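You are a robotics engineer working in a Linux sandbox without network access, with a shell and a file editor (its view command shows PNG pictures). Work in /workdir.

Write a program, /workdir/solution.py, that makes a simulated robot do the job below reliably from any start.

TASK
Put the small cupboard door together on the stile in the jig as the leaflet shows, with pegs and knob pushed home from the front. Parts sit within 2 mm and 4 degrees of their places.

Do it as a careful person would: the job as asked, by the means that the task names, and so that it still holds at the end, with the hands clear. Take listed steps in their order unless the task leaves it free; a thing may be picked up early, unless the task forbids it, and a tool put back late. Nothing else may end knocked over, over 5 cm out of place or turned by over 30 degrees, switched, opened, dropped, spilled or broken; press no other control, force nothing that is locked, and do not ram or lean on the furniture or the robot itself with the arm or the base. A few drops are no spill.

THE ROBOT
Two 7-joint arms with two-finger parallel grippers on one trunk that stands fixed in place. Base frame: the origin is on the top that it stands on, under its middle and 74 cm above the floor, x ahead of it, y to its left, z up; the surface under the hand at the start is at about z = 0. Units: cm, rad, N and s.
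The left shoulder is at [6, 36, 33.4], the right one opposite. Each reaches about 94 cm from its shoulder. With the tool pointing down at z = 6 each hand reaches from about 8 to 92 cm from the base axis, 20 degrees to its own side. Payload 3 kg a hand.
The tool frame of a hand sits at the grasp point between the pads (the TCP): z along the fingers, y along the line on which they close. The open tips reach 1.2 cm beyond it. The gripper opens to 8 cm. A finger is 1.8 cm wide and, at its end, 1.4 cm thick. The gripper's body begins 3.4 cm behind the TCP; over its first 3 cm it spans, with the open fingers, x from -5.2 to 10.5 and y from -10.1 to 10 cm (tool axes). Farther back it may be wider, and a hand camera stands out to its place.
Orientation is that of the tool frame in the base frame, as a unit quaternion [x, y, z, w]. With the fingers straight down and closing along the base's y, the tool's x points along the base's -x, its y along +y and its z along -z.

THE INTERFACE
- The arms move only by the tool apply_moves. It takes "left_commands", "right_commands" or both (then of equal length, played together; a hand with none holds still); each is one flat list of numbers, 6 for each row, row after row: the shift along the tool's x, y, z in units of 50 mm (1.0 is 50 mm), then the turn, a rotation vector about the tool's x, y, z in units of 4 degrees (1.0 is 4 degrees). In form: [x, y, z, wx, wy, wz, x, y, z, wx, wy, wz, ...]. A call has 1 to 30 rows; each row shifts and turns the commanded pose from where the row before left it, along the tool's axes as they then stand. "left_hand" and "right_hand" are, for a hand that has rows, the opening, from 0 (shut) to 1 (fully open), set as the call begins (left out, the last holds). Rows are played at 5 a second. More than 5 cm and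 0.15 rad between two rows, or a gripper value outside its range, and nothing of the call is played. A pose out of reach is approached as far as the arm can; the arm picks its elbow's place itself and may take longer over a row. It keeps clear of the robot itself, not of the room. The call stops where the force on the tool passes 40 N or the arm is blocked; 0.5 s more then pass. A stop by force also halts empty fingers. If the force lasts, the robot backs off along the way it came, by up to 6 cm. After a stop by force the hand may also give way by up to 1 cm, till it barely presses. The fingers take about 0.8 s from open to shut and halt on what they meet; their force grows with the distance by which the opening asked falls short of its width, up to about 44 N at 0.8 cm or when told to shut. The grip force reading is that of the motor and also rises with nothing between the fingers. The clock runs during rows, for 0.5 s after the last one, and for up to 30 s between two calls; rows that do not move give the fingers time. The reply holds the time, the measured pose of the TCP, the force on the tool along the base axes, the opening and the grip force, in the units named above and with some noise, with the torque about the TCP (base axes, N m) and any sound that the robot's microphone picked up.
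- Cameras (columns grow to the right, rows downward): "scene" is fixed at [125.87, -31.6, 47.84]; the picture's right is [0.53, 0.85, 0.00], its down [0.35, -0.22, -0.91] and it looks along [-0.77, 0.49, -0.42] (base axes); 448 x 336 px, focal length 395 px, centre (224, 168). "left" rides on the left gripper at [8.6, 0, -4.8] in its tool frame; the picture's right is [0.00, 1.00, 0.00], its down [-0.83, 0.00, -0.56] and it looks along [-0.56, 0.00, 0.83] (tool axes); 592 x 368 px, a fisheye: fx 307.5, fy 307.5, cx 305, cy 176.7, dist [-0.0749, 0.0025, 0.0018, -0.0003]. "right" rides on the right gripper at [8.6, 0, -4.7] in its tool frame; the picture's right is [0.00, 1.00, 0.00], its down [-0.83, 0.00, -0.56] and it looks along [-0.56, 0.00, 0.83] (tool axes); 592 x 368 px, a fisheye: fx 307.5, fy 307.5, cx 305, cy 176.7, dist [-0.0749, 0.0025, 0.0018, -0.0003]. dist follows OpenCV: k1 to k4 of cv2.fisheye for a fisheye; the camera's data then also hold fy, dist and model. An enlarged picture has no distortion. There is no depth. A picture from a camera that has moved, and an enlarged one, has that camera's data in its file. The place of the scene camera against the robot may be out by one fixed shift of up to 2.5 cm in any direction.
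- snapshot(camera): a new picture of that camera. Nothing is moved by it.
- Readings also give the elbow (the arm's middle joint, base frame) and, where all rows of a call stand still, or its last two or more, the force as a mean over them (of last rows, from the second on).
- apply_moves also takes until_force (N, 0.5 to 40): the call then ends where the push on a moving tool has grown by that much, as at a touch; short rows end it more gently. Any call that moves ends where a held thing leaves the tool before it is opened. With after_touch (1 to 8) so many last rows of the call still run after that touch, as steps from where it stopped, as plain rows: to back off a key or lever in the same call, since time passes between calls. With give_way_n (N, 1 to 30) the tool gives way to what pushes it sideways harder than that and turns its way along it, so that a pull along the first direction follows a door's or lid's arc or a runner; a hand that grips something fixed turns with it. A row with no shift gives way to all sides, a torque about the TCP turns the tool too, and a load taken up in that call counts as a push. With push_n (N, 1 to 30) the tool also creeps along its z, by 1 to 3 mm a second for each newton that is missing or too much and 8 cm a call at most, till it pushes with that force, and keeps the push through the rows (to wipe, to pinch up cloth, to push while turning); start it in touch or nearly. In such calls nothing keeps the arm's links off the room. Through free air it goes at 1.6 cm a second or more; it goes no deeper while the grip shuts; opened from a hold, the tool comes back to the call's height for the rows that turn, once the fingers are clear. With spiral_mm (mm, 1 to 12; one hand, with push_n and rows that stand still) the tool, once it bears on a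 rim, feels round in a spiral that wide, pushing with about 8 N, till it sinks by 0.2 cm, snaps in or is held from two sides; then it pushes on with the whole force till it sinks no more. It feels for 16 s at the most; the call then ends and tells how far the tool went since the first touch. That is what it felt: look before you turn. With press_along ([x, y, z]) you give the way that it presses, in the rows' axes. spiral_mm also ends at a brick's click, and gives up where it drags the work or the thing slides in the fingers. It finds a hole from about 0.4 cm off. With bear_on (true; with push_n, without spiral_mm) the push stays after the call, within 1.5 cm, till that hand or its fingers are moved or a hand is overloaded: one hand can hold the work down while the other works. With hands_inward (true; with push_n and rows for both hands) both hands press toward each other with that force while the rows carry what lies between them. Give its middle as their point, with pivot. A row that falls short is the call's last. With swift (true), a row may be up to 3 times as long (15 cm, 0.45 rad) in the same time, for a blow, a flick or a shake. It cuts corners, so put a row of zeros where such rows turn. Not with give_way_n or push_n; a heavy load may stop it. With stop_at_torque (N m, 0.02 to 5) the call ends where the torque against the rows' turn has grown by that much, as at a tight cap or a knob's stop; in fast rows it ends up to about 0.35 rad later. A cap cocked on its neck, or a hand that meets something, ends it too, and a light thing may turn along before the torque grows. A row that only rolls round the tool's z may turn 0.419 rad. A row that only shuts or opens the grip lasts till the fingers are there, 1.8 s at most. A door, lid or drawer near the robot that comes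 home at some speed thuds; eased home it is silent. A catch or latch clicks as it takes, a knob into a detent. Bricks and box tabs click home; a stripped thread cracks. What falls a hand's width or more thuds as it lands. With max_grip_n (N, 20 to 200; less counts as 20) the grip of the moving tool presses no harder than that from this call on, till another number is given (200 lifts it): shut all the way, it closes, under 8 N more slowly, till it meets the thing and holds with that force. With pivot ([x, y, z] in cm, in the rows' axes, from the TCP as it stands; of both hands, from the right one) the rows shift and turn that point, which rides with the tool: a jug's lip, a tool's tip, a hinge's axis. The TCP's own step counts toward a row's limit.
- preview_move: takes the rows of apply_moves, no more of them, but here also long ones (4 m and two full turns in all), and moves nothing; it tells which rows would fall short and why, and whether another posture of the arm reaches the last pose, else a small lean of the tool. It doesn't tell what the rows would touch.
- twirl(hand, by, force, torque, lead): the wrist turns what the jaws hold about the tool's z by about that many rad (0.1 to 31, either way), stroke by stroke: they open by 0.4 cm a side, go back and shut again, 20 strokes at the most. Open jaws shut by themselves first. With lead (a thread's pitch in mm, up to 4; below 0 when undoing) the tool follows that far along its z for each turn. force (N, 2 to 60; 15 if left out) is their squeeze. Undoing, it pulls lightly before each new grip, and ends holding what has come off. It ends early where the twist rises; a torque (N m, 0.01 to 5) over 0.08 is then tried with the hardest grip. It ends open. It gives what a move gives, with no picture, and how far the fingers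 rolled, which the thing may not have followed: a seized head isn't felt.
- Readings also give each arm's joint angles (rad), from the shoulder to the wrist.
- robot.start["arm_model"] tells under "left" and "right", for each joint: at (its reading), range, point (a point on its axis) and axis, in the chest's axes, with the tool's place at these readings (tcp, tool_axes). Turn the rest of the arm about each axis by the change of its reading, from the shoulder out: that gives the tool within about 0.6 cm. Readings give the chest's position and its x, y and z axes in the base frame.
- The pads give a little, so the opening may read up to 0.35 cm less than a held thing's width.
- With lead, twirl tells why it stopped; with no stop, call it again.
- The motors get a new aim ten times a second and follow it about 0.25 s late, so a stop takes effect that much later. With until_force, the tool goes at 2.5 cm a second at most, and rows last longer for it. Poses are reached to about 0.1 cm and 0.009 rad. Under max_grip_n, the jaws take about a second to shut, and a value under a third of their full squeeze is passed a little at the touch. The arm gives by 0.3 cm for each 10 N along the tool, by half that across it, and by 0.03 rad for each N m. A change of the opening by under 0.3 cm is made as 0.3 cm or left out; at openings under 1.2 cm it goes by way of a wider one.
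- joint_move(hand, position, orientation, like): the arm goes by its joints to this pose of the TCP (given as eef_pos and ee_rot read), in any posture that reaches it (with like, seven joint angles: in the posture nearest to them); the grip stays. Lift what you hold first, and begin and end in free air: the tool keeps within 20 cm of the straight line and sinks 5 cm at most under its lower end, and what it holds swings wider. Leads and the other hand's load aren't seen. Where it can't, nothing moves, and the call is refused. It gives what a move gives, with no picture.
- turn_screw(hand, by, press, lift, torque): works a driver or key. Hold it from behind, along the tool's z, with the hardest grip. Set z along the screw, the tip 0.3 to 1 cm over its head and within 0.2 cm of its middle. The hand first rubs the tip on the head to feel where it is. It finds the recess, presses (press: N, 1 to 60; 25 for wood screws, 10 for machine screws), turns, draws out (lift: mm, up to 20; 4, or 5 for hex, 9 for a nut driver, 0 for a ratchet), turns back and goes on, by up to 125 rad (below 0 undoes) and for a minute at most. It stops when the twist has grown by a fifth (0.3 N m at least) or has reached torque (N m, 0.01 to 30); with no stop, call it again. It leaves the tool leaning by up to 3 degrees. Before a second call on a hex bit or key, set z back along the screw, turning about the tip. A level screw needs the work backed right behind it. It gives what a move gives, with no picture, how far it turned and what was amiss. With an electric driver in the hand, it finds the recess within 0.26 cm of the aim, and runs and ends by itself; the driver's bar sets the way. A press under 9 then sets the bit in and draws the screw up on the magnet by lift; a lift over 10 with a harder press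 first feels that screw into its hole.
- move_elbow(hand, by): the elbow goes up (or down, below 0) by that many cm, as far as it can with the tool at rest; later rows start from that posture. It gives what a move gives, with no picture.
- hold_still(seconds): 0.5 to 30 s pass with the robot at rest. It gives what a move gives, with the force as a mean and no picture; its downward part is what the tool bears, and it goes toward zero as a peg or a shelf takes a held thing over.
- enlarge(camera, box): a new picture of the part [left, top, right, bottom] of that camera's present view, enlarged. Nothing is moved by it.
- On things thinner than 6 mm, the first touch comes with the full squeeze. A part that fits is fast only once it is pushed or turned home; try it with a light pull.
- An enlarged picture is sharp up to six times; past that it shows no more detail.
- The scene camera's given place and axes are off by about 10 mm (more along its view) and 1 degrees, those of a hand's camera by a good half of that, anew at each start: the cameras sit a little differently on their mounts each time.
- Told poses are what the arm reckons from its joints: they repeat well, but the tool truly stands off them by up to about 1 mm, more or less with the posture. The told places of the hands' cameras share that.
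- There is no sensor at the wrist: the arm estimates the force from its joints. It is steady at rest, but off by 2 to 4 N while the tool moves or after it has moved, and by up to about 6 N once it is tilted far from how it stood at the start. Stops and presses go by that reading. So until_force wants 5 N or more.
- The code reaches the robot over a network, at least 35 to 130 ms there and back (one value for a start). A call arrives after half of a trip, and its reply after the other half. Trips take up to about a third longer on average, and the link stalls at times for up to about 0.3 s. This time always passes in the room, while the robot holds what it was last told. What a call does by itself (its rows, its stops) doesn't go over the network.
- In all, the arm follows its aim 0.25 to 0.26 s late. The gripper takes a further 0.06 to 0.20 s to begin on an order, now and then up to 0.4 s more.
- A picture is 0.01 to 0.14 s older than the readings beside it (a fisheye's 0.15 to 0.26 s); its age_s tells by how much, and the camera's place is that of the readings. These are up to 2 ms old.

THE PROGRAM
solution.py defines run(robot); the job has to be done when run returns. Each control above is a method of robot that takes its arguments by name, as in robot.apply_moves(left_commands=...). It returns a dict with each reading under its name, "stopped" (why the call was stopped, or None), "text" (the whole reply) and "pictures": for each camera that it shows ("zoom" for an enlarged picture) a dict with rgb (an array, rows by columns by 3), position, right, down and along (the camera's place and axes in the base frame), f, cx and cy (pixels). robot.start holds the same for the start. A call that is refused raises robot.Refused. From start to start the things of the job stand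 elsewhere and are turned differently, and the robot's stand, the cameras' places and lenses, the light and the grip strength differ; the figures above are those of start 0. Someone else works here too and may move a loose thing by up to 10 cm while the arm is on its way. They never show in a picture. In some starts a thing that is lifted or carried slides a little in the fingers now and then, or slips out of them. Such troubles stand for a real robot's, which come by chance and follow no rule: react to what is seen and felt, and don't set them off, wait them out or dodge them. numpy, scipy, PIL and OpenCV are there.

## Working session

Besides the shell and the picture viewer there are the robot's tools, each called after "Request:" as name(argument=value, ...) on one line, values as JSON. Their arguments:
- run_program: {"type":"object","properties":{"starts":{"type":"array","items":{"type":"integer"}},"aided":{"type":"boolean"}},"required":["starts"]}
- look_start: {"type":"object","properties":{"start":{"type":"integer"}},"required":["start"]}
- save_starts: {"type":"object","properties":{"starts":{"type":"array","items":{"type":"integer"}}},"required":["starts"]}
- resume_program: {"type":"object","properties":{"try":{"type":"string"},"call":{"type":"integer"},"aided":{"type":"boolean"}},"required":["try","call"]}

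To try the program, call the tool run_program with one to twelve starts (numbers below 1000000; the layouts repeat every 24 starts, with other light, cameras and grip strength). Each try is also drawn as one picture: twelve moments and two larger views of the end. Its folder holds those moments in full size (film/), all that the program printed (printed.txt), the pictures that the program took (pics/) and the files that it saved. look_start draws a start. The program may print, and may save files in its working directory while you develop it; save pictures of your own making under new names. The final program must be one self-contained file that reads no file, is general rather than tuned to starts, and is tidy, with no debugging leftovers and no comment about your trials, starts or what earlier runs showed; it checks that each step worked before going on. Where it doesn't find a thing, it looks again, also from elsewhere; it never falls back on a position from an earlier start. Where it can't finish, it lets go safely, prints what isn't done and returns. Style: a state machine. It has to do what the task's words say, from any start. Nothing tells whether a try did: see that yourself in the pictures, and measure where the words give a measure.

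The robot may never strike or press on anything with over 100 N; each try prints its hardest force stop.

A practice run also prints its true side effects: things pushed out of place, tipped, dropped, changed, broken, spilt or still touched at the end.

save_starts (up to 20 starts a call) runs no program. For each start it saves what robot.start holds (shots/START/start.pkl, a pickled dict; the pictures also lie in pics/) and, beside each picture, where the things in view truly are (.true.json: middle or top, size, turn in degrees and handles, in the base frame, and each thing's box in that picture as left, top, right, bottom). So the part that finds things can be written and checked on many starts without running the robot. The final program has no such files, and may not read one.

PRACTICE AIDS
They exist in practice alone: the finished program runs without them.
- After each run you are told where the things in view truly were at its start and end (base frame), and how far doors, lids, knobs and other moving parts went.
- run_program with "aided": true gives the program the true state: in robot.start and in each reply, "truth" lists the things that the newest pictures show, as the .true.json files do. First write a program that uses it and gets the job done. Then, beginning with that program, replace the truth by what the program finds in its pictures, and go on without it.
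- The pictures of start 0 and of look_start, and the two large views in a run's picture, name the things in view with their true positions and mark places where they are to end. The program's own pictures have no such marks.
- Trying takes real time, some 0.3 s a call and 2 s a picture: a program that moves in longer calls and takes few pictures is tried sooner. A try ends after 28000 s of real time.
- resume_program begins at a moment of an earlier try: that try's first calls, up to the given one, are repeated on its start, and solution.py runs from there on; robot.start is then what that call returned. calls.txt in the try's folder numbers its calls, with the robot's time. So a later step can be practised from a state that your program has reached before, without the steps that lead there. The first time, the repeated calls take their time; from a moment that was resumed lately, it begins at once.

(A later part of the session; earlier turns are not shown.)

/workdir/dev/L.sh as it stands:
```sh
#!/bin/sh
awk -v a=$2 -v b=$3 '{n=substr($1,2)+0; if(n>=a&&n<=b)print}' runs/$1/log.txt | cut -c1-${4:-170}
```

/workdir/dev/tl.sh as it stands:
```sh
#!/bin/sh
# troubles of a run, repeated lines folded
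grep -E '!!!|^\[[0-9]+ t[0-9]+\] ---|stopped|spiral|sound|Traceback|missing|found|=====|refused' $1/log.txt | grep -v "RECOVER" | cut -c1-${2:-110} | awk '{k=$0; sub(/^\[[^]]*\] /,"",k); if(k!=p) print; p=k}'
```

Request:
run_program(starts=[12,13,14,15,16,17,18,19,20,21,22,23], aided=true)

```text
start 12: the program ran to its end; ended at 830 s after 552 calls; force stops 0; side effects: none; picture: runs/022_start12/film.png
truly, at the start (base frame, cm): knob stile middle [54.8, 15.2, 3.0], turned 135.0 degrees; end rail middle [70.2, 3.5, 2.4], turned 95.0 degrees; middle rail middle [72.8, -2.3, 5.0], turned 151.0 degrees; end rail middle [55.9, -20.6, 2.4], turned 79.0 degrees; cherry door panel middle [26.5, 22.3, 6.5], turned 135.0 degrees; cherry door panel middle [21.2, 17.0, 6.5], turned 135.0 degrees; walnut peg middle [41.8, 28.4, 3.2], turned 135.0 degrees; walnut peg middle [38.6, 31.6, 3.2], turned 135.0 degrees; walnut peg middle [35.5, 34.8, 3.2], turned 135.0 degrees; walnut peg middle [32.3, 37.9, 3.2], turned 135.0 degrees; walnut door knob middle [32.7, 28.5, 3.2], turned 135.0 degrees; hinge stile middle [43.5, 3.9, 6.0], turned 135.0 degrees; door board middle [47.0, 7.4, 3.6], turned 135.0 degrees; cupboard door leaflet middle [24.7, -24.8, 13.3], turned 126.0 degrees
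truly, at the end (base frame, cm): knob stile middle [43.2, 3.7, 18.2], turned 135.0 degrees; end rail middle [36.1, 10.7, 12.1], turned -45.0 degrees; middle rail middle [43.2, 3.7, 12.1], turned -45.0 degrees; end rail middle [50.4, -3.3, 12.1], turned 136.0 degrees; cherry door panel middle [39.7, 7.2, 12.1], turned 135.0 degrees; cherry door panel middle [46.8, 0.2, 12.1], turned 135.0 degrees; walnut peg middle [36.6, 11.2, 6.3], turned 137.0 degrees; walnut peg middle [50.8, -2.8, 6.3], turned 136.0 degrees; walnut peg middle [50.9, -2.8, 17.9], turned 138.0 degrees; walnut peg middle [36.6, 11.2, 17.9], turned 138.0 degrees; walnut door knob middle [44.2, 4.6, 17.9], turned 136.0 degrees
The door is together.
real 1589 cpu 177

start 13: the program ran to its end; ended at 630 s after 403 calls; force stops 0; side effects: none; picture: runs/022_start13/film.png
truly, at the start (base frame, cm): knob stile middle [54.8, 15.2, 3.0], turned 135.0 degrees; end rail middle [38.7, -8.0, 2.4], turned 15.0 degrees; middle rail middle [68.7, -19.1, 2.4], turned 74.0 degrees; end rail middle [70.9, 7.0, 8.3], turned -91.0 degrees; cherry door panel middle [26.5, 22.3, 6.5], turned 135.0 degrees; cherry door panel middle [21.2, 17.0, 6.5], turned 135.0 degrees; walnut peg middle [41.8, 28.4, 3.2], turned 135.0 degrees; walnut peg middle [38.6, 31.6, 3.2], turned 135.0 degrees; walnut peg middle [35.5, 34.8, 3.2], turned 135.0 degrees; walnut peg middle [32.3, 37.9, 3.2], turned 135.0 degrees; walnut door knob middle [32.7, 28.5, 3.2], turned 135.0 degrees; hinge stile middle [43.5, 3.9, 6.0], turned 135.0 degrees; door board middle [47.0, 7.4, 3.6], turned 135.0 degrees; cupboard door leaflet middle [27.4, -24.9, 13.3], turned 123.0 degrees
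truly, at the end (base frame, cm): knob stile middle [55.1, 14.1, 2.4], turned 134.0 degrees; end rail middle [36.4, 11.0, 12.1], turned -45.0 degrees; middle rail middle [43.5, 3.9, 12.1], turned 134.0 degrees; end rail middle [50.6, -3.2, 12.1], turned 135.0 degrees; cherry door panel middle [47.0, 0.4, 12.1], turned 135.0 degrees; cherry door panel middle [40.0, 7.5, 12.1], turned 135.0 degrees; walnut peg middle [41.8, 28.4, 3.2], turned 137.0 degrees; walnut peg middle [38.6, 31.6, 3.2], turned 137.0 degrees; walnut peg middle [35.4, 34.8, 3.2], turned 137.0 degrees; walnut peg middle [32.3, 38.0, 3.2], turned 137.0 degrees; walnut door knob middle [32.7, 28.5, 3.2], turned 135.0 degrees
Not done: knob stile, peg, peg, peg, peg, knob (no hand can get at the stile)
real 1173 cpu 155

start 14: the program ran to its end; ended at 812 s after 558 calls; force stops 0; side effects: none; picture: runs/022_start14/film.png
truly, at the start (base frame, cm): knob stile middle [54.8, 15.2, 3.0], turned 135.0 degrees; end rail middle [66.3, 12.2, 2.4], turned 31.0 degrees; middle rail middle [52.7, -18.5, 2.4], turned -121.0 degrees; end rail middle [33.8, -2.2, 2.4], turned -121.0 degrees; cherry door panel middle [26.5, 22.3, 6.5], turned 135.0 degrees; cherry door panel middle [21.2, 17.0, 6.5], turned 135.0 degrees; walnut peg middle [41.8, 28.4, 3.2], turned 135.0 degrees; walnut peg middle [38.6, 31.6, 3.2], turned 135.0 degrees; walnut peg middle [35.5, 34.8, 3.2], turned 135.0 degrees; walnut peg middle [32.3, 37.9, 3.2], turned 135.0 degrees; walnut door knob middle [32.7, 28.5, 3.2], turned 135.0 degrees; hinge stile middle [43.5, 3.9, 6.0], turned 135.0 degrees; door board middle [47.0, 7.4, 3.6], turned 135.0 degrees
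truly, at the end (base frame, cm): knob stile middle [43.4, 3.7, 18.2], turned 135.0 degrees; end rail middle [36.3, 10.8, 12.1], turned -45.0 degrees; middle rail middle [43.4, 3.8, 12.1], turned -45.0 degrees; end rail middle [50.5, -3.3, 12.1], turned 135.0 degrees; cherry door panel middle [47.0, 0.2, 12.1], turned 135.0 degrees; cherry door panel middle [39.8, 7.3, 12.1], turned 135.0 degrees; walnut peg middle [36.8, 11.3, 6.3], turned 135.0 degrees; walnut peg middle [51.0, -2.8, 6.3], turned 136.0 degrees; walnut peg middle [51.0, -2.8, 17.9], turned 136.0 degrees; walnut peg middle [36.8, 11.2, 17.9], turned 138.0 degrees; walnut door knob middle [44.4, 4.6, 17.8], turned 136.0 degrees
The door is together.
real 1584 cpu 189

start 15: the program ran to its end; ended at 889 s after 580 calls; force stops 0; side effects: none; picture: runs/022_start15/film.png
truly, at the start (base frame, cm): knob stile middle [54.8, 15.2, 3.0], turned 135.0 degrees; end rail middle [60.0, -6.4, 2.4], turned -174.0 degrees; middle rail middle [80.9, -6.8, 2.4], turned 47.0 degrees; end rail middle [49.5, -16.3, 2.4], turned -171.0 degrees; cherry door panel middle [26.5, 22.3, 6.5], turned 135.0 degrees; cherry door panel middle [21.2, 17.0, 6.5], turned 135.0 degrees; walnut peg middle [41.8, 28.4, 3.2], turned 135.0 degrees; walnut peg middle [38.7, 31.6, 3.2], turned 135.0 degrees; walnut peg middle [35.5, 34.7, 3.2], turned 135.0 degrees; walnut peg middle [32.3, 37.9, 3.2], turned 135.0 degrees; walnut door knob middle [32.7, 28.5, 3.2], turned 135.0 degrees; hinge stile middle [43.5, 3.9, 6.0], turned 135.0 degrees; door board middle [47.0, 7.4, 3.6], turned 135.0 degrees; cupboard door leaflet middle [25.7, -26.2, 13.3], turned 147.0 degrees
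truly, at the end (base frame, cm): knob stile middle [43.0, 3.4, 18.2], turned 134.0 degrees; end rail middle [36.1, 10.5, 12.1], turned -46.0 degrees; middle rail middle [43.1, 3.4, 12.1], turned 134.0 degrees; end rail middle [50.0, -3.8, 12.1], turned 134.0 degrees; cherry door panel middle [46.6, -0.2, 12.1], turned 134.0 degrees; cherry door panel middle [39.6, 6.9, 12.1], turned 134.0 degrees; walnut peg middle [50.5, -3.3, 6.3], turned 136.0 degrees; walnut peg middle [50.5, -3.4, 17.9], turned 135.0 degrees; walnut peg middle [36.7, 11.1, 6.3], turned 134.0 degrees; walnut peg middle [36.6, 11.1, 17.9], turned 137.0 degrees; walnut door knob middle [44.0, 4.3, 17.8], turned 135.0 degrees
The door is together.
real 1654 cpu 205

start 16: the program ran to its end; ended at 813 s after 529 calls; force stops 0; side effects: none; picture: runs/022_start16/film.png
truly, at the start (base frame, cm): knob stile middle [54.8, 15.2, 3.0], turned 135.0 degrees; end rail middle [49.0, -14.5, 2.4], turned 74.0 degrees; middle rail middle [78.1, -10.6, 8.3], turned 158.0 degrees; end rail middle [62.7, -18.5, 2.4], turned 131.0 degrees; cherry door panel middle [26.5, 22.3, 6.5], turned 135.0 degrees; cherry door panel middle [21.2, 17.0, 6.5], turned 135.0 degrees; walnut peg middle [41.8, 28.4, 3.2], turned 135.0 degrees; walnut peg middle [38.7, 31.6, 3.2], turned 135.0 degrees; walnut peg middle [35.5, 34.7, 3.2], turned 135.0 degrees; walnut peg middle [32.3, 37.9, 3.2], turned 135.0 degrees; walnut door knob middle [32.7, 28.5, 3.2], turned 135.0 degrees; hinge stile middle [43.5, 3.9, 6.0], turned 135.0 degrees; door board middle [47.0, 7.4, 3.6], turned 135.0 degrees
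truly, at the end (base frame, cm): knob stile middle [43.3, 3.6, 18.2], turned 135.0 degrees; end rail middle [36.2, 10.7, 12.1], turned -45.0 degrees; middle rail middle [43.3, 3.6, 12.1], turned 135.0 degrees; end rail middle [50.4, -3.4, 12.1], turned 135.0 degrees; cherry door panel middle [39.8, 7.1, 12.1], turned 135.0 degrees; cherry door panel middle [46.9, 0.1, 12.1], turned 135.0 degrees; walnut peg middle [51.0, -2.9, 6.3], turned 135.0 degrees; walnut peg middle [50.9, -2.9, 17.9], turned 135.0 degrees; walnut peg middle [36.7, 11.2, 6.3], turned 134.0 degrees; walnut peg middle [36.7, 11.2, 17.9], turned 136.0 degrees; walnut door knob middle [44.2, 4.5, 17.8], turned 135.0 degrees
The door is together.
real 1578 cpu 194

start 17: the program did not end by itself; ended at 290 s after 169 calls; force stops 0; side effects: none; picture: runs/022_start17/film.png
truly, at the start (base frame, cm): knob stile middle [54.8, 8.1, 3.0], turned 135.0 degrees; end rail middle [41.3, -26.4, 5.0], turned 83.0 degrees; middle rail middle [63.3, 7.5, 2.4], turned 47.0 degrees; end rail middle [37.6, -17.9, 1.0], turned -130.0 degrees; cherry door panel middle [26.5, 15.2, 6.5], turned 135.0 degrees; cherry door panel middle [21.2, 9.9, 6.5], turned 135.0 degrees; walnut peg middle [41.8, 21.3, 3.2], turned 135.0 degrees; walnut peg middle [38.6, 24.5, 3.2], turned 135.0 degrees; walnut peg middle [35.5, 27.7, 3.2], turned 135.0 degrees; walnut peg middle [32.3, 30.9, 3.2], turned 135.0 degrees; walnut door knob middle [32.7, 21.4, 3.2], turned 135.0 degrees; hinge stile middle [43.5, -3.2, 6.0], turned 135.0 degrees; door board middle [47.0, 0.3, 3.6], turned 135.0 degrees
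truly, at the end (base frame, cm): knob stile middle [54.8, 8.1, 3.0], turned 135.0 degrees; end rail middle [66.6, -28.3, 3.0], turned 160.0 degrees; middle rail middle [45.7, -18.0, 2.4], turned 15.0 degrees; end rail middle [47.4, -30.5, 1.0], turned -130.0 degrees; cherry door panel middle [26.5, 15.2, 6.5], turned 135.0 degrees; cherry door panel middle [21.2, 9.9, 6.5], turned 135.0 degrees; walnut peg middle [41.8, 21.3, 3.2], turned 135.0 degrees; walnut peg middle [38.7, 24.5, 3.2], turned 135.0 degrees; walnut peg middle [35.5, 27.7, 3.2], turned 135.0 degrees; walnut peg middle [32.3, 30.9, 3.2], turned 135.0 degrees; walnut door knob middle [32.7, 21.4, 3.2], turned 135.0 degrees; hinge stile middle [43.5, -3.2, 6.0], turned 135.0 degrees; door board middle [47.0, 0.3, 3.6], turned 135.0 degrees; large toy wheel middle [95.0, -57.6, 16.5], turned -46.0 degrees; large toy wheel middle [94.7, -57.9, 17.9], turned -46.0 degrees

start 18: the program ran to its end; ended at 843 s after 567 calls; force stops 0; side effects: none; picture: runs/022_start18/film.png
truly, at the start (base frame, cm): knob stile middle [58.3, 11.7, 3.0], turned 135.0 degrees; end rail middle [63.5, 1.0, 2.4], turned 42.0 degrees; middle rail middle [68.7, -24.1, 2.4], turned 123.0 degrees; end rail middle [64.5, 13.1, 2.4], turned -125.0 degrees; cherry door panel middle [30.1, 18.7, 6.5], turned 135.0 degrees; cherry door panel middle [24.8, 13.4, 6.5], turned 135.0 degrees; walnut peg middle [45.4, 24.8, 3.2], turned 135.0 degrees; walnut peg middle [42.2, 28.0, 3.2], turned 135.0 degrees; walnut peg middle [39.0, 31.2, 3.2], turned 135.0 degrees; walnut peg middle [35.8, 34.4, 3.2], turned 135.0 degrees; walnut door knob middle [36.2, 24.9, 3.2], turned 135.0 degrees; hinge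 stile middle [47.0, 0.3, 6.0], turned 135.0 degrees; door board middle [50.6, 3.9, 3.6], turned 135.0 degrees
truly, at the end (base frame, cm): knob stile middle [46.9, 0.2, 18.2], turned 135.0 degrees; end rail middle [39.8, 7.3, 12.1], turned -45.0 degrees; middle rail middle [46.9, 0.2, 12.1], turned 135.0 degrees; end rail middle [54.0, -6.8, 12.1], turned 135.0 degrees; cherry door panel middle [43.4, 3.7, 12.1], turned 135.0 degrees; cherry door panel middle [50.5, -3.3, 12.1], turned 135.0 degrees; walnut peg middle [54.5, -6.3, 17.9], turned 138.0 degrees; walnut peg middle [54.5, -6.3, 6.3], turned 136.0 degrees; walnut peg middle [40.3, 7.8, 17.9], turned 136.0 degrees; walnut peg middle [40.4, 7.8, 6.3], turned 136.0 degrees; walnut door knob middle [47.8, 1.2, 17.8], turned 136.0 degrees
The door is together.
real 1665 cpu 190

start 19: the program ran to its end; ended at 826 s after 550 calls; force stops 0; side effects: none; picture: runs/022_start19/film.png
truly, at the start (base frame, cm): knob stile middle [54.8, 8.1, 3.0], turned 135.0 degrees; end rail middle [63.8, -12.0, 2.4], turned -52.0 degrees; middle rail middle [76.9, -14.6, 2.4], turned -16.0 degrees; end rail middle [62.1, -26.8, 2.4], turned 149.0 degrees; cherry door panel middle [26.5, 15.2, 6.5], turned 135.0 degrees; cherry door panel middle [21.2, 9.9, 6.5], turned 135.0 degrees; walnut peg middle [41.8, 21.3, 3.2], turned 135.0 degrees; walnut peg middle [38.6, 24.5, 3.2], turned 135.0 degrees; walnut peg middle [35.5, 27.7, 3.2], turned 135.0 degrees; walnut peg middle [32.3, 30.9, 3.2], turned 135.0 degrees; walnut door knob middle [32.7, 21.4, 3.2], turned 135.0 degrees; hinge stile middle [43.5, -3.2, 6.0], turned 135.0 degrees; door board middle [47.0, 0.4, 3.6], turned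 135.0 degrees
truly, at the end (base frame, cm): knob stile middle [43.2, -3.5, 18.2], turned 135.0 degrees; end rail middle [36.2, 3.6, 12.1], turned -45.0 degrees; middle rail middle [43.3, -3.5, 12.1], turned -45.0 degrees; end rail middle [50.3, -10.6, 12.1], turned 135.0 degrees; cherry door panel middle [46.7, -7.0, 12.1], turned 135.0 degrees; cherry door panel middle [39.7, 0.1, 12.1], turned 135.0 degrees; walnut peg middle [50.8, -10.0, 6.3], turned 136.0 degrees; walnut peg middle [50.7, -10.1, 17.9], turned 136.0 degrees; walnut peg middle [36.8, 4.2, 6.3], turned 136.0 degrees; walnut peg middle [36.7, 4.1, 17.9], turned 135.0 degrees; walnut door knob middle [44.2, -2.6, 17.8], turned 135.0 degrees
The door is together.
real 1578 cpu 187

start 20: the program ran to its end; ended at 538 s after 356 calls; force stops 3, the hardest at 40 N; side effects: none; picture: runs/022_start20/film.png
truly, at the start (base frame, cm): knob stile middle [61.9, 29.3, 3.0], turned 135.0 degrees; end rail middle [66.7, -9.0, 2.4], turned -78.0 degrees; middle rail middle [68.1, 28.8, 2.4], turned 60.0 degrees; end rail middle [50.7, 10.0, 2.4], turned 59.0 degrees; cherry door panel middle [33.6, 36.4, 6.5], turned 135.0 degrees; cherry door panel middle [28.3, 31.1, 6.5], turned 135.0 degrees; walnut peg middle [48.9, 42.5, 3.2], turned 135.0 degrees; walnut peg middle [45.7, 45.7, 3.2], turned 135.0 degrees; walnut peg middle [42.5, 48.9, 3.2], turned 135.0 degrees; walnut peg middle [39.4, 52.1, 3.2], turned 135.0 degrees; walnut door knob middle [39.8, 42.6, 3.2], turned 135.0 degrees; hinge stile middle [50.6, 18.0, 6.0], turned 135.0 degrees; door board middle [54.1, 21.6, 3.6], turned 135.0 degrees
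truly, at the end (base frame, cm): knob stile middle [61.9, 29.3, 3.0], turned 135.0 degrees; end rail middle [57.7, 11.0, 12.1], turned 135.0 degrees; middle rail middle [50.6, 18.0, 12.1], turned -44.0 degrees; end rail middle [43.5, 25.1, 12.1], turned -45.0 degrees; cherry door panel middle [33.6, 36.4, 6.5], turned 135.0 degrees; cherry door panel middle [28.3, 31.1, 6.5], turned 135.0 degrees; walnut peg middle [48.9, 42.6, 3.2], turned 136.0 degrees; walnut peg middle [45.7, 45.7, 3.2], turned 136.0 degrees; walnut peg middle [42.5, 48.9, 3.2], turned 136.0 degrees; walnut peg middle [39.3, 52.1, 3.2], turned 136.0 degrees; walnut door knob middle [39.8, 42.6, 3.2], turned 135.0 degrees; folded orange t-shirt middle [44.4, -51.8, 3.1], turned -44.0 degrees
Not done: panel, panel, knob stile, peg, peg, peg, peg, knob (the right arm refuses every way)
real 869 cpu 115

start 21: the program ran to its end; ended at 1097 s after 471 calls; force stops 0; side effects: none; picture: runs/022_start21/film.png
truly, at the start (base frame, cm): knob stile middle [54.8, 15.2, 3.0], turned 135.0 degrees; end rail middle [66.0, -22.5, 8.3], turned 172.0 degrees; middle rail middle [45.6, -19.0, 1.6], turned 137.0 degrees; end rail middle [73.4, -9.1, 2.4], turned -39.0 degrees; cherry door panel middle [26.5, 22.3, 6.5], turned 135.0 degrees; cherry door panel middle [21.2, 17.0, 6.5], turned 135.0 degrees; walnut peg middle [41.8, 28.4, 3.2], turned 135.0 degrees; walnut peg middle [38.7, 31.6, 3.2], turned 135.0 degrees; walnut peg middle [35.5, 34.7, 3.2], turned 135.0 degrees; walnut peg middle [32.3, 37.9, 3.2], turned 135.0 degrees; walnut door knob middle [32.7, 28.5, 3.2], turned 135.0 degrees; hinge stile middle [43.5, 3.9, 6.0], turned 135.0 degrees; door board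 middle [47.0, 7.4, 3.6], turned 135.0 degrees
truly, at the end (base frame, cm): knob stile middle [54.8, 15.2, 3.0], turned 135.0 degrees; end rail middle [66.0, -22.5, 8.3], turned 172.0 degrees; middle rail middle [45.6, -19.0, 1.6], turned 137.0 degrees; end rail middle [73.4, -9.1, 2.4], turned -39.0 degrees; cherry door panel middle [26.5, 22.3, 6.5], turned 135.0 degrees; cherry door panel middle [21.2, 17.0, 6.5], turned 135.0 degrees; walnut peg middle [41.8, 28.4, 3.2], turned 135.0 degrees; walnut peg middle [38.7, 31.6, 3.2], turned 135.0 degrees; walnut peg middle [35.5, 34.7, 3.2], turned 135.0 degrees; walnut peg middle [32.3, 37.9, 3.2], turned 135.0 degrees; walnut door knob middle [32.7, 28.5, 3.2], turned 135.0 degrees
Not done: middle rail, end rail, end rail, panel, panel, knob stile, peg, peg, peg, peg, knob (a rail is not to be found)
real 1858 cpu 523

start 22: the program ran to its end; ended at 960 s after 626 calls; force stops 0; side effects: none; picture: runs/022_start22/film.png
truly, at the start (base frame, cm): knob stile middle [54.8, 8.1, 3.0], turned 135.0 degrees; end rail middle [70.7, -25.2, 2.4], turned 49.0 degrees; middle rail middle [62.6, -7.1, 2.4], turned -84.0 degrees; end rail middle [59.9, 9.4, 2.4], turned -132.0 degrees; cherry door panel middle [26.5, 15.2, 6.5], turned 135.0 degrees; cherry door panel middle [21.2, 9.9, 6.5], turned 135.0 degrees; walnut peg middle [41.8, 21.3, 3.2], turned 135.0 degrees; walnut peg middle [38.6, 24.5, 3.2], turned 135.0 degrees; walnut peg middle [35.5, 27.7, 3.2], turned 135.0 degrees; walnut peg middle [32.3, 30.9, 3.2], turned 135.0 degrees; walnut door knob middle [32.7, 21.4, 3.2], turned 135.0 degrees; hinge stile middle [43.5, -3.2, 6.0], turned 135.0 degrees; door board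 middle [47.0, 0.3, 3.6], turned 135.0 degrees
truly, at the end (base frame, cm): knob stile middle [43.3, -3.4, 18.2], turned 135.0 degrees; end rail middle [36.3, 3.7, 12.1], turned -45.0 degrees; middle rail middle [43.3, -3.4, 12.1], turned -45.0 degrees; end rail middle [50.3, -10.5, 12.1], turned 135.0 degrees; cherry door panel middle [39.8, 0.2, 12.1], turned 135.0 degrees; cherry door panel middle [46.8, -6.9, 12.1], turned 135.0 degrees; walnut peg middle [50.9, -10.0, 6.3], turned 136.0 degrees; walnut peg middle [36.9, 4.2, 6.3], turned 135.0 degrees; walnut peg middle [50.8, -10.0, 17.9], turned 135.0 degrees; walnut peg middle [36.8, 4.2, 17.9], turned 137.0 degrees; walnut door knob middle [44.2, -2.5, 17.8], turned 136.0 degrees
The door is together.
real 1745 cpu 212

start 23: the program ran to its end; ended at 880 s after 566 calls; force stops 0; side effects: none; picture: runs/022_start23/film.png
truly, at the start (base frame, cm): knob stile middle [54.8, 15.2, 3.0], turned 135.0 degrees; end rail middle [71.4, 1.6, 2.4], turned -118.0 degrees; middle rail middle [64.9, -16.4, 2.4], turned -147.0 degrees; end rail middle [57.3, -2.6, 2.4], turned -14.0 degrees; cherry door panel middle [26.5, 22.3, 6.5], turned 135.0 degrees; cherry door panel middle [21.2, 17.0, 6.5], turned 135.0 degrees; walnut peg middle [41.8, 28.4, 3.2], turned 135.0 degrees; walnut peg middle [38.7, 31.6, 3.2], turned 135.0 degrees; walnut peg middle [35.5, 34.7, 3.2], turned 135.0 degrees; walnut peg middle [32.3, 37.9, 3.2], turned 135.0 degrees; walnut door knob middle [32.7, 28.5, 3.2], turned 135.0 degrees; hinge stile middle [43.5, 3.9, 6.0], turned 135.0 degrees; door board middle [47.0, 7.4, 3.6], turned 135.0 degrees
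truly, at the end (base frame, cm): knob stile middle [43.4, 3.9, 18.2], turned 135.0 degrees; end rail middle [36.4, 10.9, 12.1], turned -45.0 degrees; middle rail middle [43.4, 3.8, 12.1], turned 135.0 degrees; end rail middle [50.5, -3.2, 12.1], turned 135.0 degrees; cherry door panel middle [47.0, 0.3, 12.1], turned 135.0 degrees; cherry door panel middle [39.9, 7.4, 12.1], turned 135.0 degrees; walnut peg middle [51.0, -2.7, 6.3], turned 135.0 degrees; walnut peg middle [51.0, -2.6, 17.9], turned 136.0 degrees; walnut peg middle [36.8, 11.4, 6.3], turned 136.0 degrees; walnut peg middle [36.9, 11.5, 17.9], turned 138.0 degrees; walnut door knob middle [44.4, 4.8, 17.8], turned 136.0 degrees
The door is together.
real 1645 cpu 182
```

```bash
cd /workdir; for s in 13 17 20; do echo "== $s"; dev/tl.sh runs/022_start$s 150 | head -42; done; tail -5 runs/022_start17/log.txt | cut -c1-200; tail -3 runs/022_start17/calls.txt; cat runs/022_start17/printed.txt | tail
```

```text
== 13
[0 t0] --- SURVEY
[30 t47] found rail [-4.994 16.831  2.412  1.419  0.81   0.831]
[30 t47] found rail [-17.192 -16.615   8.329   0.002   0.001   2.336]
[31 t47] --- SEARCH
[54 t114] found rail [-34.094   3.414   2.43    1.401  -0.836  -0.834]
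[55 t114] --- SORT
[81 t161] ===== middle rail left 3.1 True x [-0.    -0.5   -0.866] z [ 0.     0.866 -0.5  ] at [-0.007  4.318 12.124]
[108 t208] !!! trouble in INSERT the rail does not go in
[138 t240] ===== end rail left 2.4 True x [-0.    -0.5   -0.866] z [ 0.     0.866 -0.5  ] at [ 9.992  4.316 14.125]
[166 t284] !!! trouble in INSERT the rail does not go in
[196 t317] ===== end rail left 1.0 True x [-1.  0. -0.] z [ 0. -0. -1.] at [-10.007   5.022  15.923]
[237 t369] ===== panel right 0.4 True x [-1.  0. -0.] z [ 0. -0. -1.] at [-5.007  5.021 15.123]
[279 t432] ===== panel right 0.4 True x [-1.  0. -0.] z [ 0. -0. -1.] at [ 4.993  5.018 15.124]
[322 t495] ===== knob stile left 0.4 True x [ 1. -0.  0.] z [ 0. -0. -1.] at [-0.008  5.02  18.624]
[333 t514]    [joint_move stopped] stopped (left hand): the held thing left the tool; the commanded pose is now the meas
[333 t514]    [sound]  thud
[333 t514] !!! trouble in INSERT the left arm was stopped on its way: stopped (left hand): the held thing left the tool; the commanded pose is now the
[336 t519] --- SURVEY
[366 t567] missing stile 0.42 771
[367 t567] --- SEARCH
[390 t615] found stile [ -1.038 -10.401   2.411   1.613  -0.009  -0.008]
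[391 t615] !!! trouble in CHOOSE no hand can get at the stile
[403 t629] --- GIVE_UP
[403 t629] --- FINISH
== 17
[0 t0] --- SURVEY
[30 t48] found rail [-14.883  22.964   5.09   -0.812  -0.479  -1.053]
[30 t48] found rail [-6.222 19.587  1.019  1.193  1.255  1.289]
[30 t48] found rail [ -6.392 -16.593   2.412   1.181   1.243   1.237]
[31 t48] --- SORT
[58 t103] ===== lay rail right 3.8 False x [-0.259  0.966 -0.   ] z [ 0. -0. -1.] at [-33.984  -0.329   3.85 ]
[68 t124] --- LAY_DOWN
[80 t136] --- SORT
[80 t136] --- SLIDE
[80 t136] ===== slide left [-6.224 19.555  1.053  1.175  1.264  1.272] [-22.224  21.555   1.059   1.175   1.264   1.272]
[97 t167] --- SORT
[97 t167] ===== lay rail left 1.1 True x [ 0.866 -0.5    0.   ] z [ 0. -0. -1.] at [-13.732  15.      3.1  ]
[107 t187] --- LAY_DOWN
[119 t198] --- SORT
[119 t198] ===== lay rail right 0.6 True x [-0.259  0.966 -0.   ] z [ 0. -0. -1.] at [-33.   12.    3.1]
[131 t223] --- LAY_DOWN
[132 t225]    [joint_move stopped] stopped (right hand): the held thing left the tool; the commanded pose is now the mea
[132 t225] !!! trouble in LAY_DOWN the right arm was stopped on its way: stopped (right hand): the held thing left the tool; the commanded pose is now
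[135 t230] --- SURVEY
[165 t278] found rail [-34.149   6.362   3.022  -1.41    1.06    1.41 ]
[166 t278] --- SORT
== 20
[0 t0] --- SURVEY
[30 t55] found rail [-30.523  12.709   2.433   0.58    1.892   1.906]
[30 t55] found rail [ -4.78  -15.047   2.425   1.312  -1.017  -1.01 ]
[30 t55] found rail [-5.783 10.64   2.449  1.084  1.377  1.385]
[31 t55] --- SORT
[58 t111] --- SLIDE
[58 t111] ===== slide left [ -4.788 -15.032   2.409   1.326  -1.011  -1.015] [-14.788 -15.032   2.404   1.214  -1.206  -1.21 ]
[69 t143]    [apply_moves stopped] stopped in row 17 (left hand): the force on the tool passed its limit at 40 N (the re
[74 t146] --- SLIDE
[74 t146] ===== slide left [ -8.412 -15.159   2.44    1.292  -1.074  -1.087] [-14.412 -15.159   2.437   1.292  -1.074  -1.087]
[82 t166]    [apply_moves stopped] stopped in row 15 (left hand): the force on the tool passed its limit at 40 N (the re
[87 t169] --- SLIDE
[87 t169] ===== slide left [-5.834 10.609  2.404 -1.313  1.031 -1.037] [-17.834  14.609   2.4    -1.199   1.226  -1.231]
[95 t188]    [apply_moves stopped] stopped in row 7 (left hand): the force on the tool passed its limit at 40 N (the rea
[100 t190] --- SLIDE
[100 t190] ===== slide left [-5.789 10.629  2.425 -1.301  1.04  -1.027] [-17.789  13.629   2.421  -0.883   1.603  -1.595]
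[113 t215] ===== middle rail left 3.1 True x [-0.001 -0.261 -0.965] z [-0.001  0.965 -0.261] at [ 0.011  4.307 14.155]
[151 t269] ===== end rail left 2.3 True x [-0.    -0.502 -0.865] z [-0.001  0.865 -0.502] at [10.011  4.313 14.148]
[189 t324] ===== end rail left 3.8 True x [0.001 0.261 0.965] z [-0.001  0.965 -0.261] at [-9.992  4.292 10.162]
[227 t378] ===== panel right 0.5 True x [-1.    -0.001  0.001] z [-0.001 -0.003 -1.   ] at [-4.989  5.007 15.157]
[233 t392]    [refused] joint_move it found no way there; nothing moved
[241 t398] !!! trouble in TAKE the right arm refuses every way
[246 t406] ===== panel right 0.7 True x [-0.985 -0.001 -0.173] z [ 0.173 -0.002 -0.985] at [-4.989  5.007 15.157]
[249 t411]    [refused] joint_move it found no way there; nothing moved
[257 t418] !!! trouble in TAKE the right arm refuses every way
[262 t426] ===== panel right 2.4 True x [-1.    -0.001  0.001] z [-0.001 -0.003 -1.   ] at [-4.989  5.007 15.157]
[265 t432]    [refused] joint_move it found no way there; nothing moved
[273 t438] !!! trouble in TAKE the right arm refuses every way
[278 t447] ===== panel right 2.6 True x [-0.985 -0.001 -0.173] z [ 0.173 -0.002 -0.985] at [-4.989  5.007 15.157]
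[281 t453]    [refused] joint_move it found no way there; nothing moved
[289 t458] !!! trouble in TAKE the right arm refuses every way
[294 t465] ===== panel right 4.2 True x [-1.    -0.001  0.001] z [-0.001 -0.003 -1.   ] at [-4.989  5.007 15.157]
[297 t471]    [refused] joint_move it found no way there; nothing moved
[305 t476] !!! trouble in TAKE the right arm refuses every way
[310 t484] ===== panel right 4.5 True x [-0.985 -0.001 -0.173] z [ 0.173 -0.002 -0.985] at [-4.989  5.007 15.157]
[313 t489]    [refused] joint_move it found no way there; nothing moved
[321 t494] !!! trouble in TAKE the right arm refuses every way
[326 t503] ===== panel right 6.2 True x [-1.    -0.001  0.001] z [-0.001 -0.003 -1.   ] at [-4.989  5.007 15.157]
[329 t508]    [refused] joint_move it found no way there; nothing moved
[337 t514] !!! trouble in TAKE the right arm refuses every way
[342 t522] ===== panel right 6.4 True x [-0.985 -0.001 -0.173] z [ 0.173 -0.002 -0.985] at [-4.989  5.007 15.157]
[345 t527]    [refused] joint_move it found no way there; nothing moved
[166 t278] track 0.87 0.87 [0. 0. 0.]
[166 t278] --- SORT
[169 t290] seek rail 0.87 [-0.035 -0.021  0.042  0.003 -0.01  -0.001]
[169 t290] groove -1 0.78 0.95 20
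[169 t290] lead 0.0
167 288.8 s joint_move
168 290.1 s hold_still
169 290.2 s enlarge
```

```bash
cd /workdir; for s in 12 14 15 16 18 19 22 23; do echo "== $s"; grep -E '!!!|stopped|sound|refused|missing|SEARCH|SURVEY|spiral' runs/022_start$s/log.txt | cut -c1-130; done; dev/L.sh 022_start21 0 140 | cut -c1-140 | head -30
```

```text
== 12
[0 t0] --- SURVEY
[155 t253] !!! trouble in INSERT the rail does not go in
== 14
[0 t0] --- SURVEY
== 15
[0 t0] --- SURVEY
[81 t159]    [apply_moves stopped] stopped in row 6 (left hand): the held thing left the tool; the commanded pose is now
[81 t159] !!! trouble in TAKE the rail did not come up
== 16
[0 t0] --- SURVEY
== 18
[0 t0] --- SURVEY
[68 t130]    [refused] joint_move it found no way there; nothing moved
[69 t130]    [refused] joint_move it found no way there; nothing moved
[70 t130]    [refused] joint_move it found no way there; nothing moved
[71 t130]    [refused] joint_move it found no way there; nothing moved
[383 t573]    [refused] joint_move it found no way there; nothing moved
== 19
[0 t0] --- SURVEY
[431 t662]    [refused] joint_move it found no way there; nothing moved
[433 t664]    [refused] joint_move it found no way there; nothing moved
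[435 t665]    [refused] joint_move it found no way there; nothing moved
[436 t665]    [refused] joint_move it found no way there; nothing moved
[438 t666]    [refused] joint_move it found no way there; nothing moved
[438 t666] !!! trouble in TAKE the right arm refuses every way
== 22
[0 t0] --- SURVEY
[269 t436] --- SEARCH
[504 t787]    [refused] joint_move it found no way there; nothing moved
[506 t789]    [refused] joint_move it found no way there; nothing moved
[508 t790]    [refused] joint_move it found no way there; nothing moved
[510 t792]    [refused] joint_move it found no way there; nothing moved
[512 t793]    [refused] joint_move it found no way there; nothing moved
[512 t793] !!! trouble in TAKE the right arm refuses every way
== 23
[0 t0] --- SURVEY
[249 t404] !!! trouble in INSERT the panel does not go in
[0 t0] --- SURVEY
[30 t48] [-0.209 -0.052  0.563 -0.004 -0.008 -0.002] [-0.078  0.163  0.707 -0.    -0.    -0.003] [-8.178 -5.071 -2.855 -0.032  0.085 -0.066]
[30 t48] board board:0.82/1999 hinge:0.77/1905 stile:0.91/1677 panel:0.60/299 panel:0.67/236
[30 t48] find weak rail 0.62
[30 t48] find weak rail 0.62
[30 t48] find weak rail 0.62
[31 t48] track 0.43 0.43 [0. 0. 0.]
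[31 t48] --- SEARCH
[54 t114] find weak rail 0.62
[54 t114] find weak rail 0.62
[54 t114] find weak rail 0.62
[84 t185] [-0.258 -0.118  0.639 -0.005 -0.007 -0.002] [-0.112  0.16   0.754  0.002 -0.001 -0.003] [-8.156 -4.325 -3.148 -0.023  0.085 -0.063
[84 t185] board board:0.79/2000 hinge:0.78/1918 stile:0.92/1681 panel:0.65/304 panel:0.72/300
[84 t185] find weak rail 0.62
[84 t185] find weak rail 0.62
[84 t185] find weak rail 0.62
[84 t185] !!! trouble in SEARCH a rail is not to be found
[84 t185] --- RECOVER
[86 t217] track 0.39 0.39 [ 0.  0. -0.]
[86 t217] --- SEARCH
[109 t253] missing panel 0.44 50
[109 t253] find weak panel 0.62
[109 t253] find weak rail 0.79
[109 t253] found rail [-30.304  -6.991   2.452   0.096  -2.172  -2.159]
[109 t253] find weak rail 0.62
[109 t253] find weak rail 0.62
[139 t330] [-0.269 -0.123  0.573 -0.005 -0.007 -0.003] [-0.099  0.197  0.749  0.001 -0.    -0.004] [-7.344 -3.85  -1.114 -0.025  0.074 -0.05
[139 t330] board board:0.82/2000 hinge:0.80/1931 stile:0.90/1674 panel:0.63/267
[139 t330] find weak panel 0.62
[139 t330] find weak rail 0.62
```

```bash
cd /workdir; ls; wc -l src/*.py; cat dev/build.sh; ls runs | tail -30
```

```text
__pycache__
dev
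pics
runs
shots
solution.py
src
src_018
src_019
start0
   156 src/a_geom.py
   208 src/b_shapes.py
   127 src/c_models.py
   241 src/d_vision.py
   330 src/e_robot.py
   232 src/f_find.py
   256 src/g_grips.py
   117 src/h_door.py
   382 src/i_bench.py
   505 src/j_job.py
  2554 total
#!/bin/sh
# usage: build.sh [extra files appended before the recorder]; "final" builds without the recorder
cd /workdir
if [ "$1" = final ]; then cat src/*.py | grep -v '# DBG' > solution.py; else cat src/*.py "$@" dev/rec.py > solution.py; fi
python3 -m py_compile solution.py && wc -l solution.py
018_start23
018_start3
018_start5
018_start7
019_start0
019_start1
019_start10
019_start11
019_start2
019_start3
019_start4
019_start5
019_start6
019_start7
019_start8
019_start9
020_start4
021_start4
022_start12
022_start13
022_start14
022_start15
022_start16
022_start17
022_start18
022_start19
022_start20
022_start21
022_start22
022_start23
```

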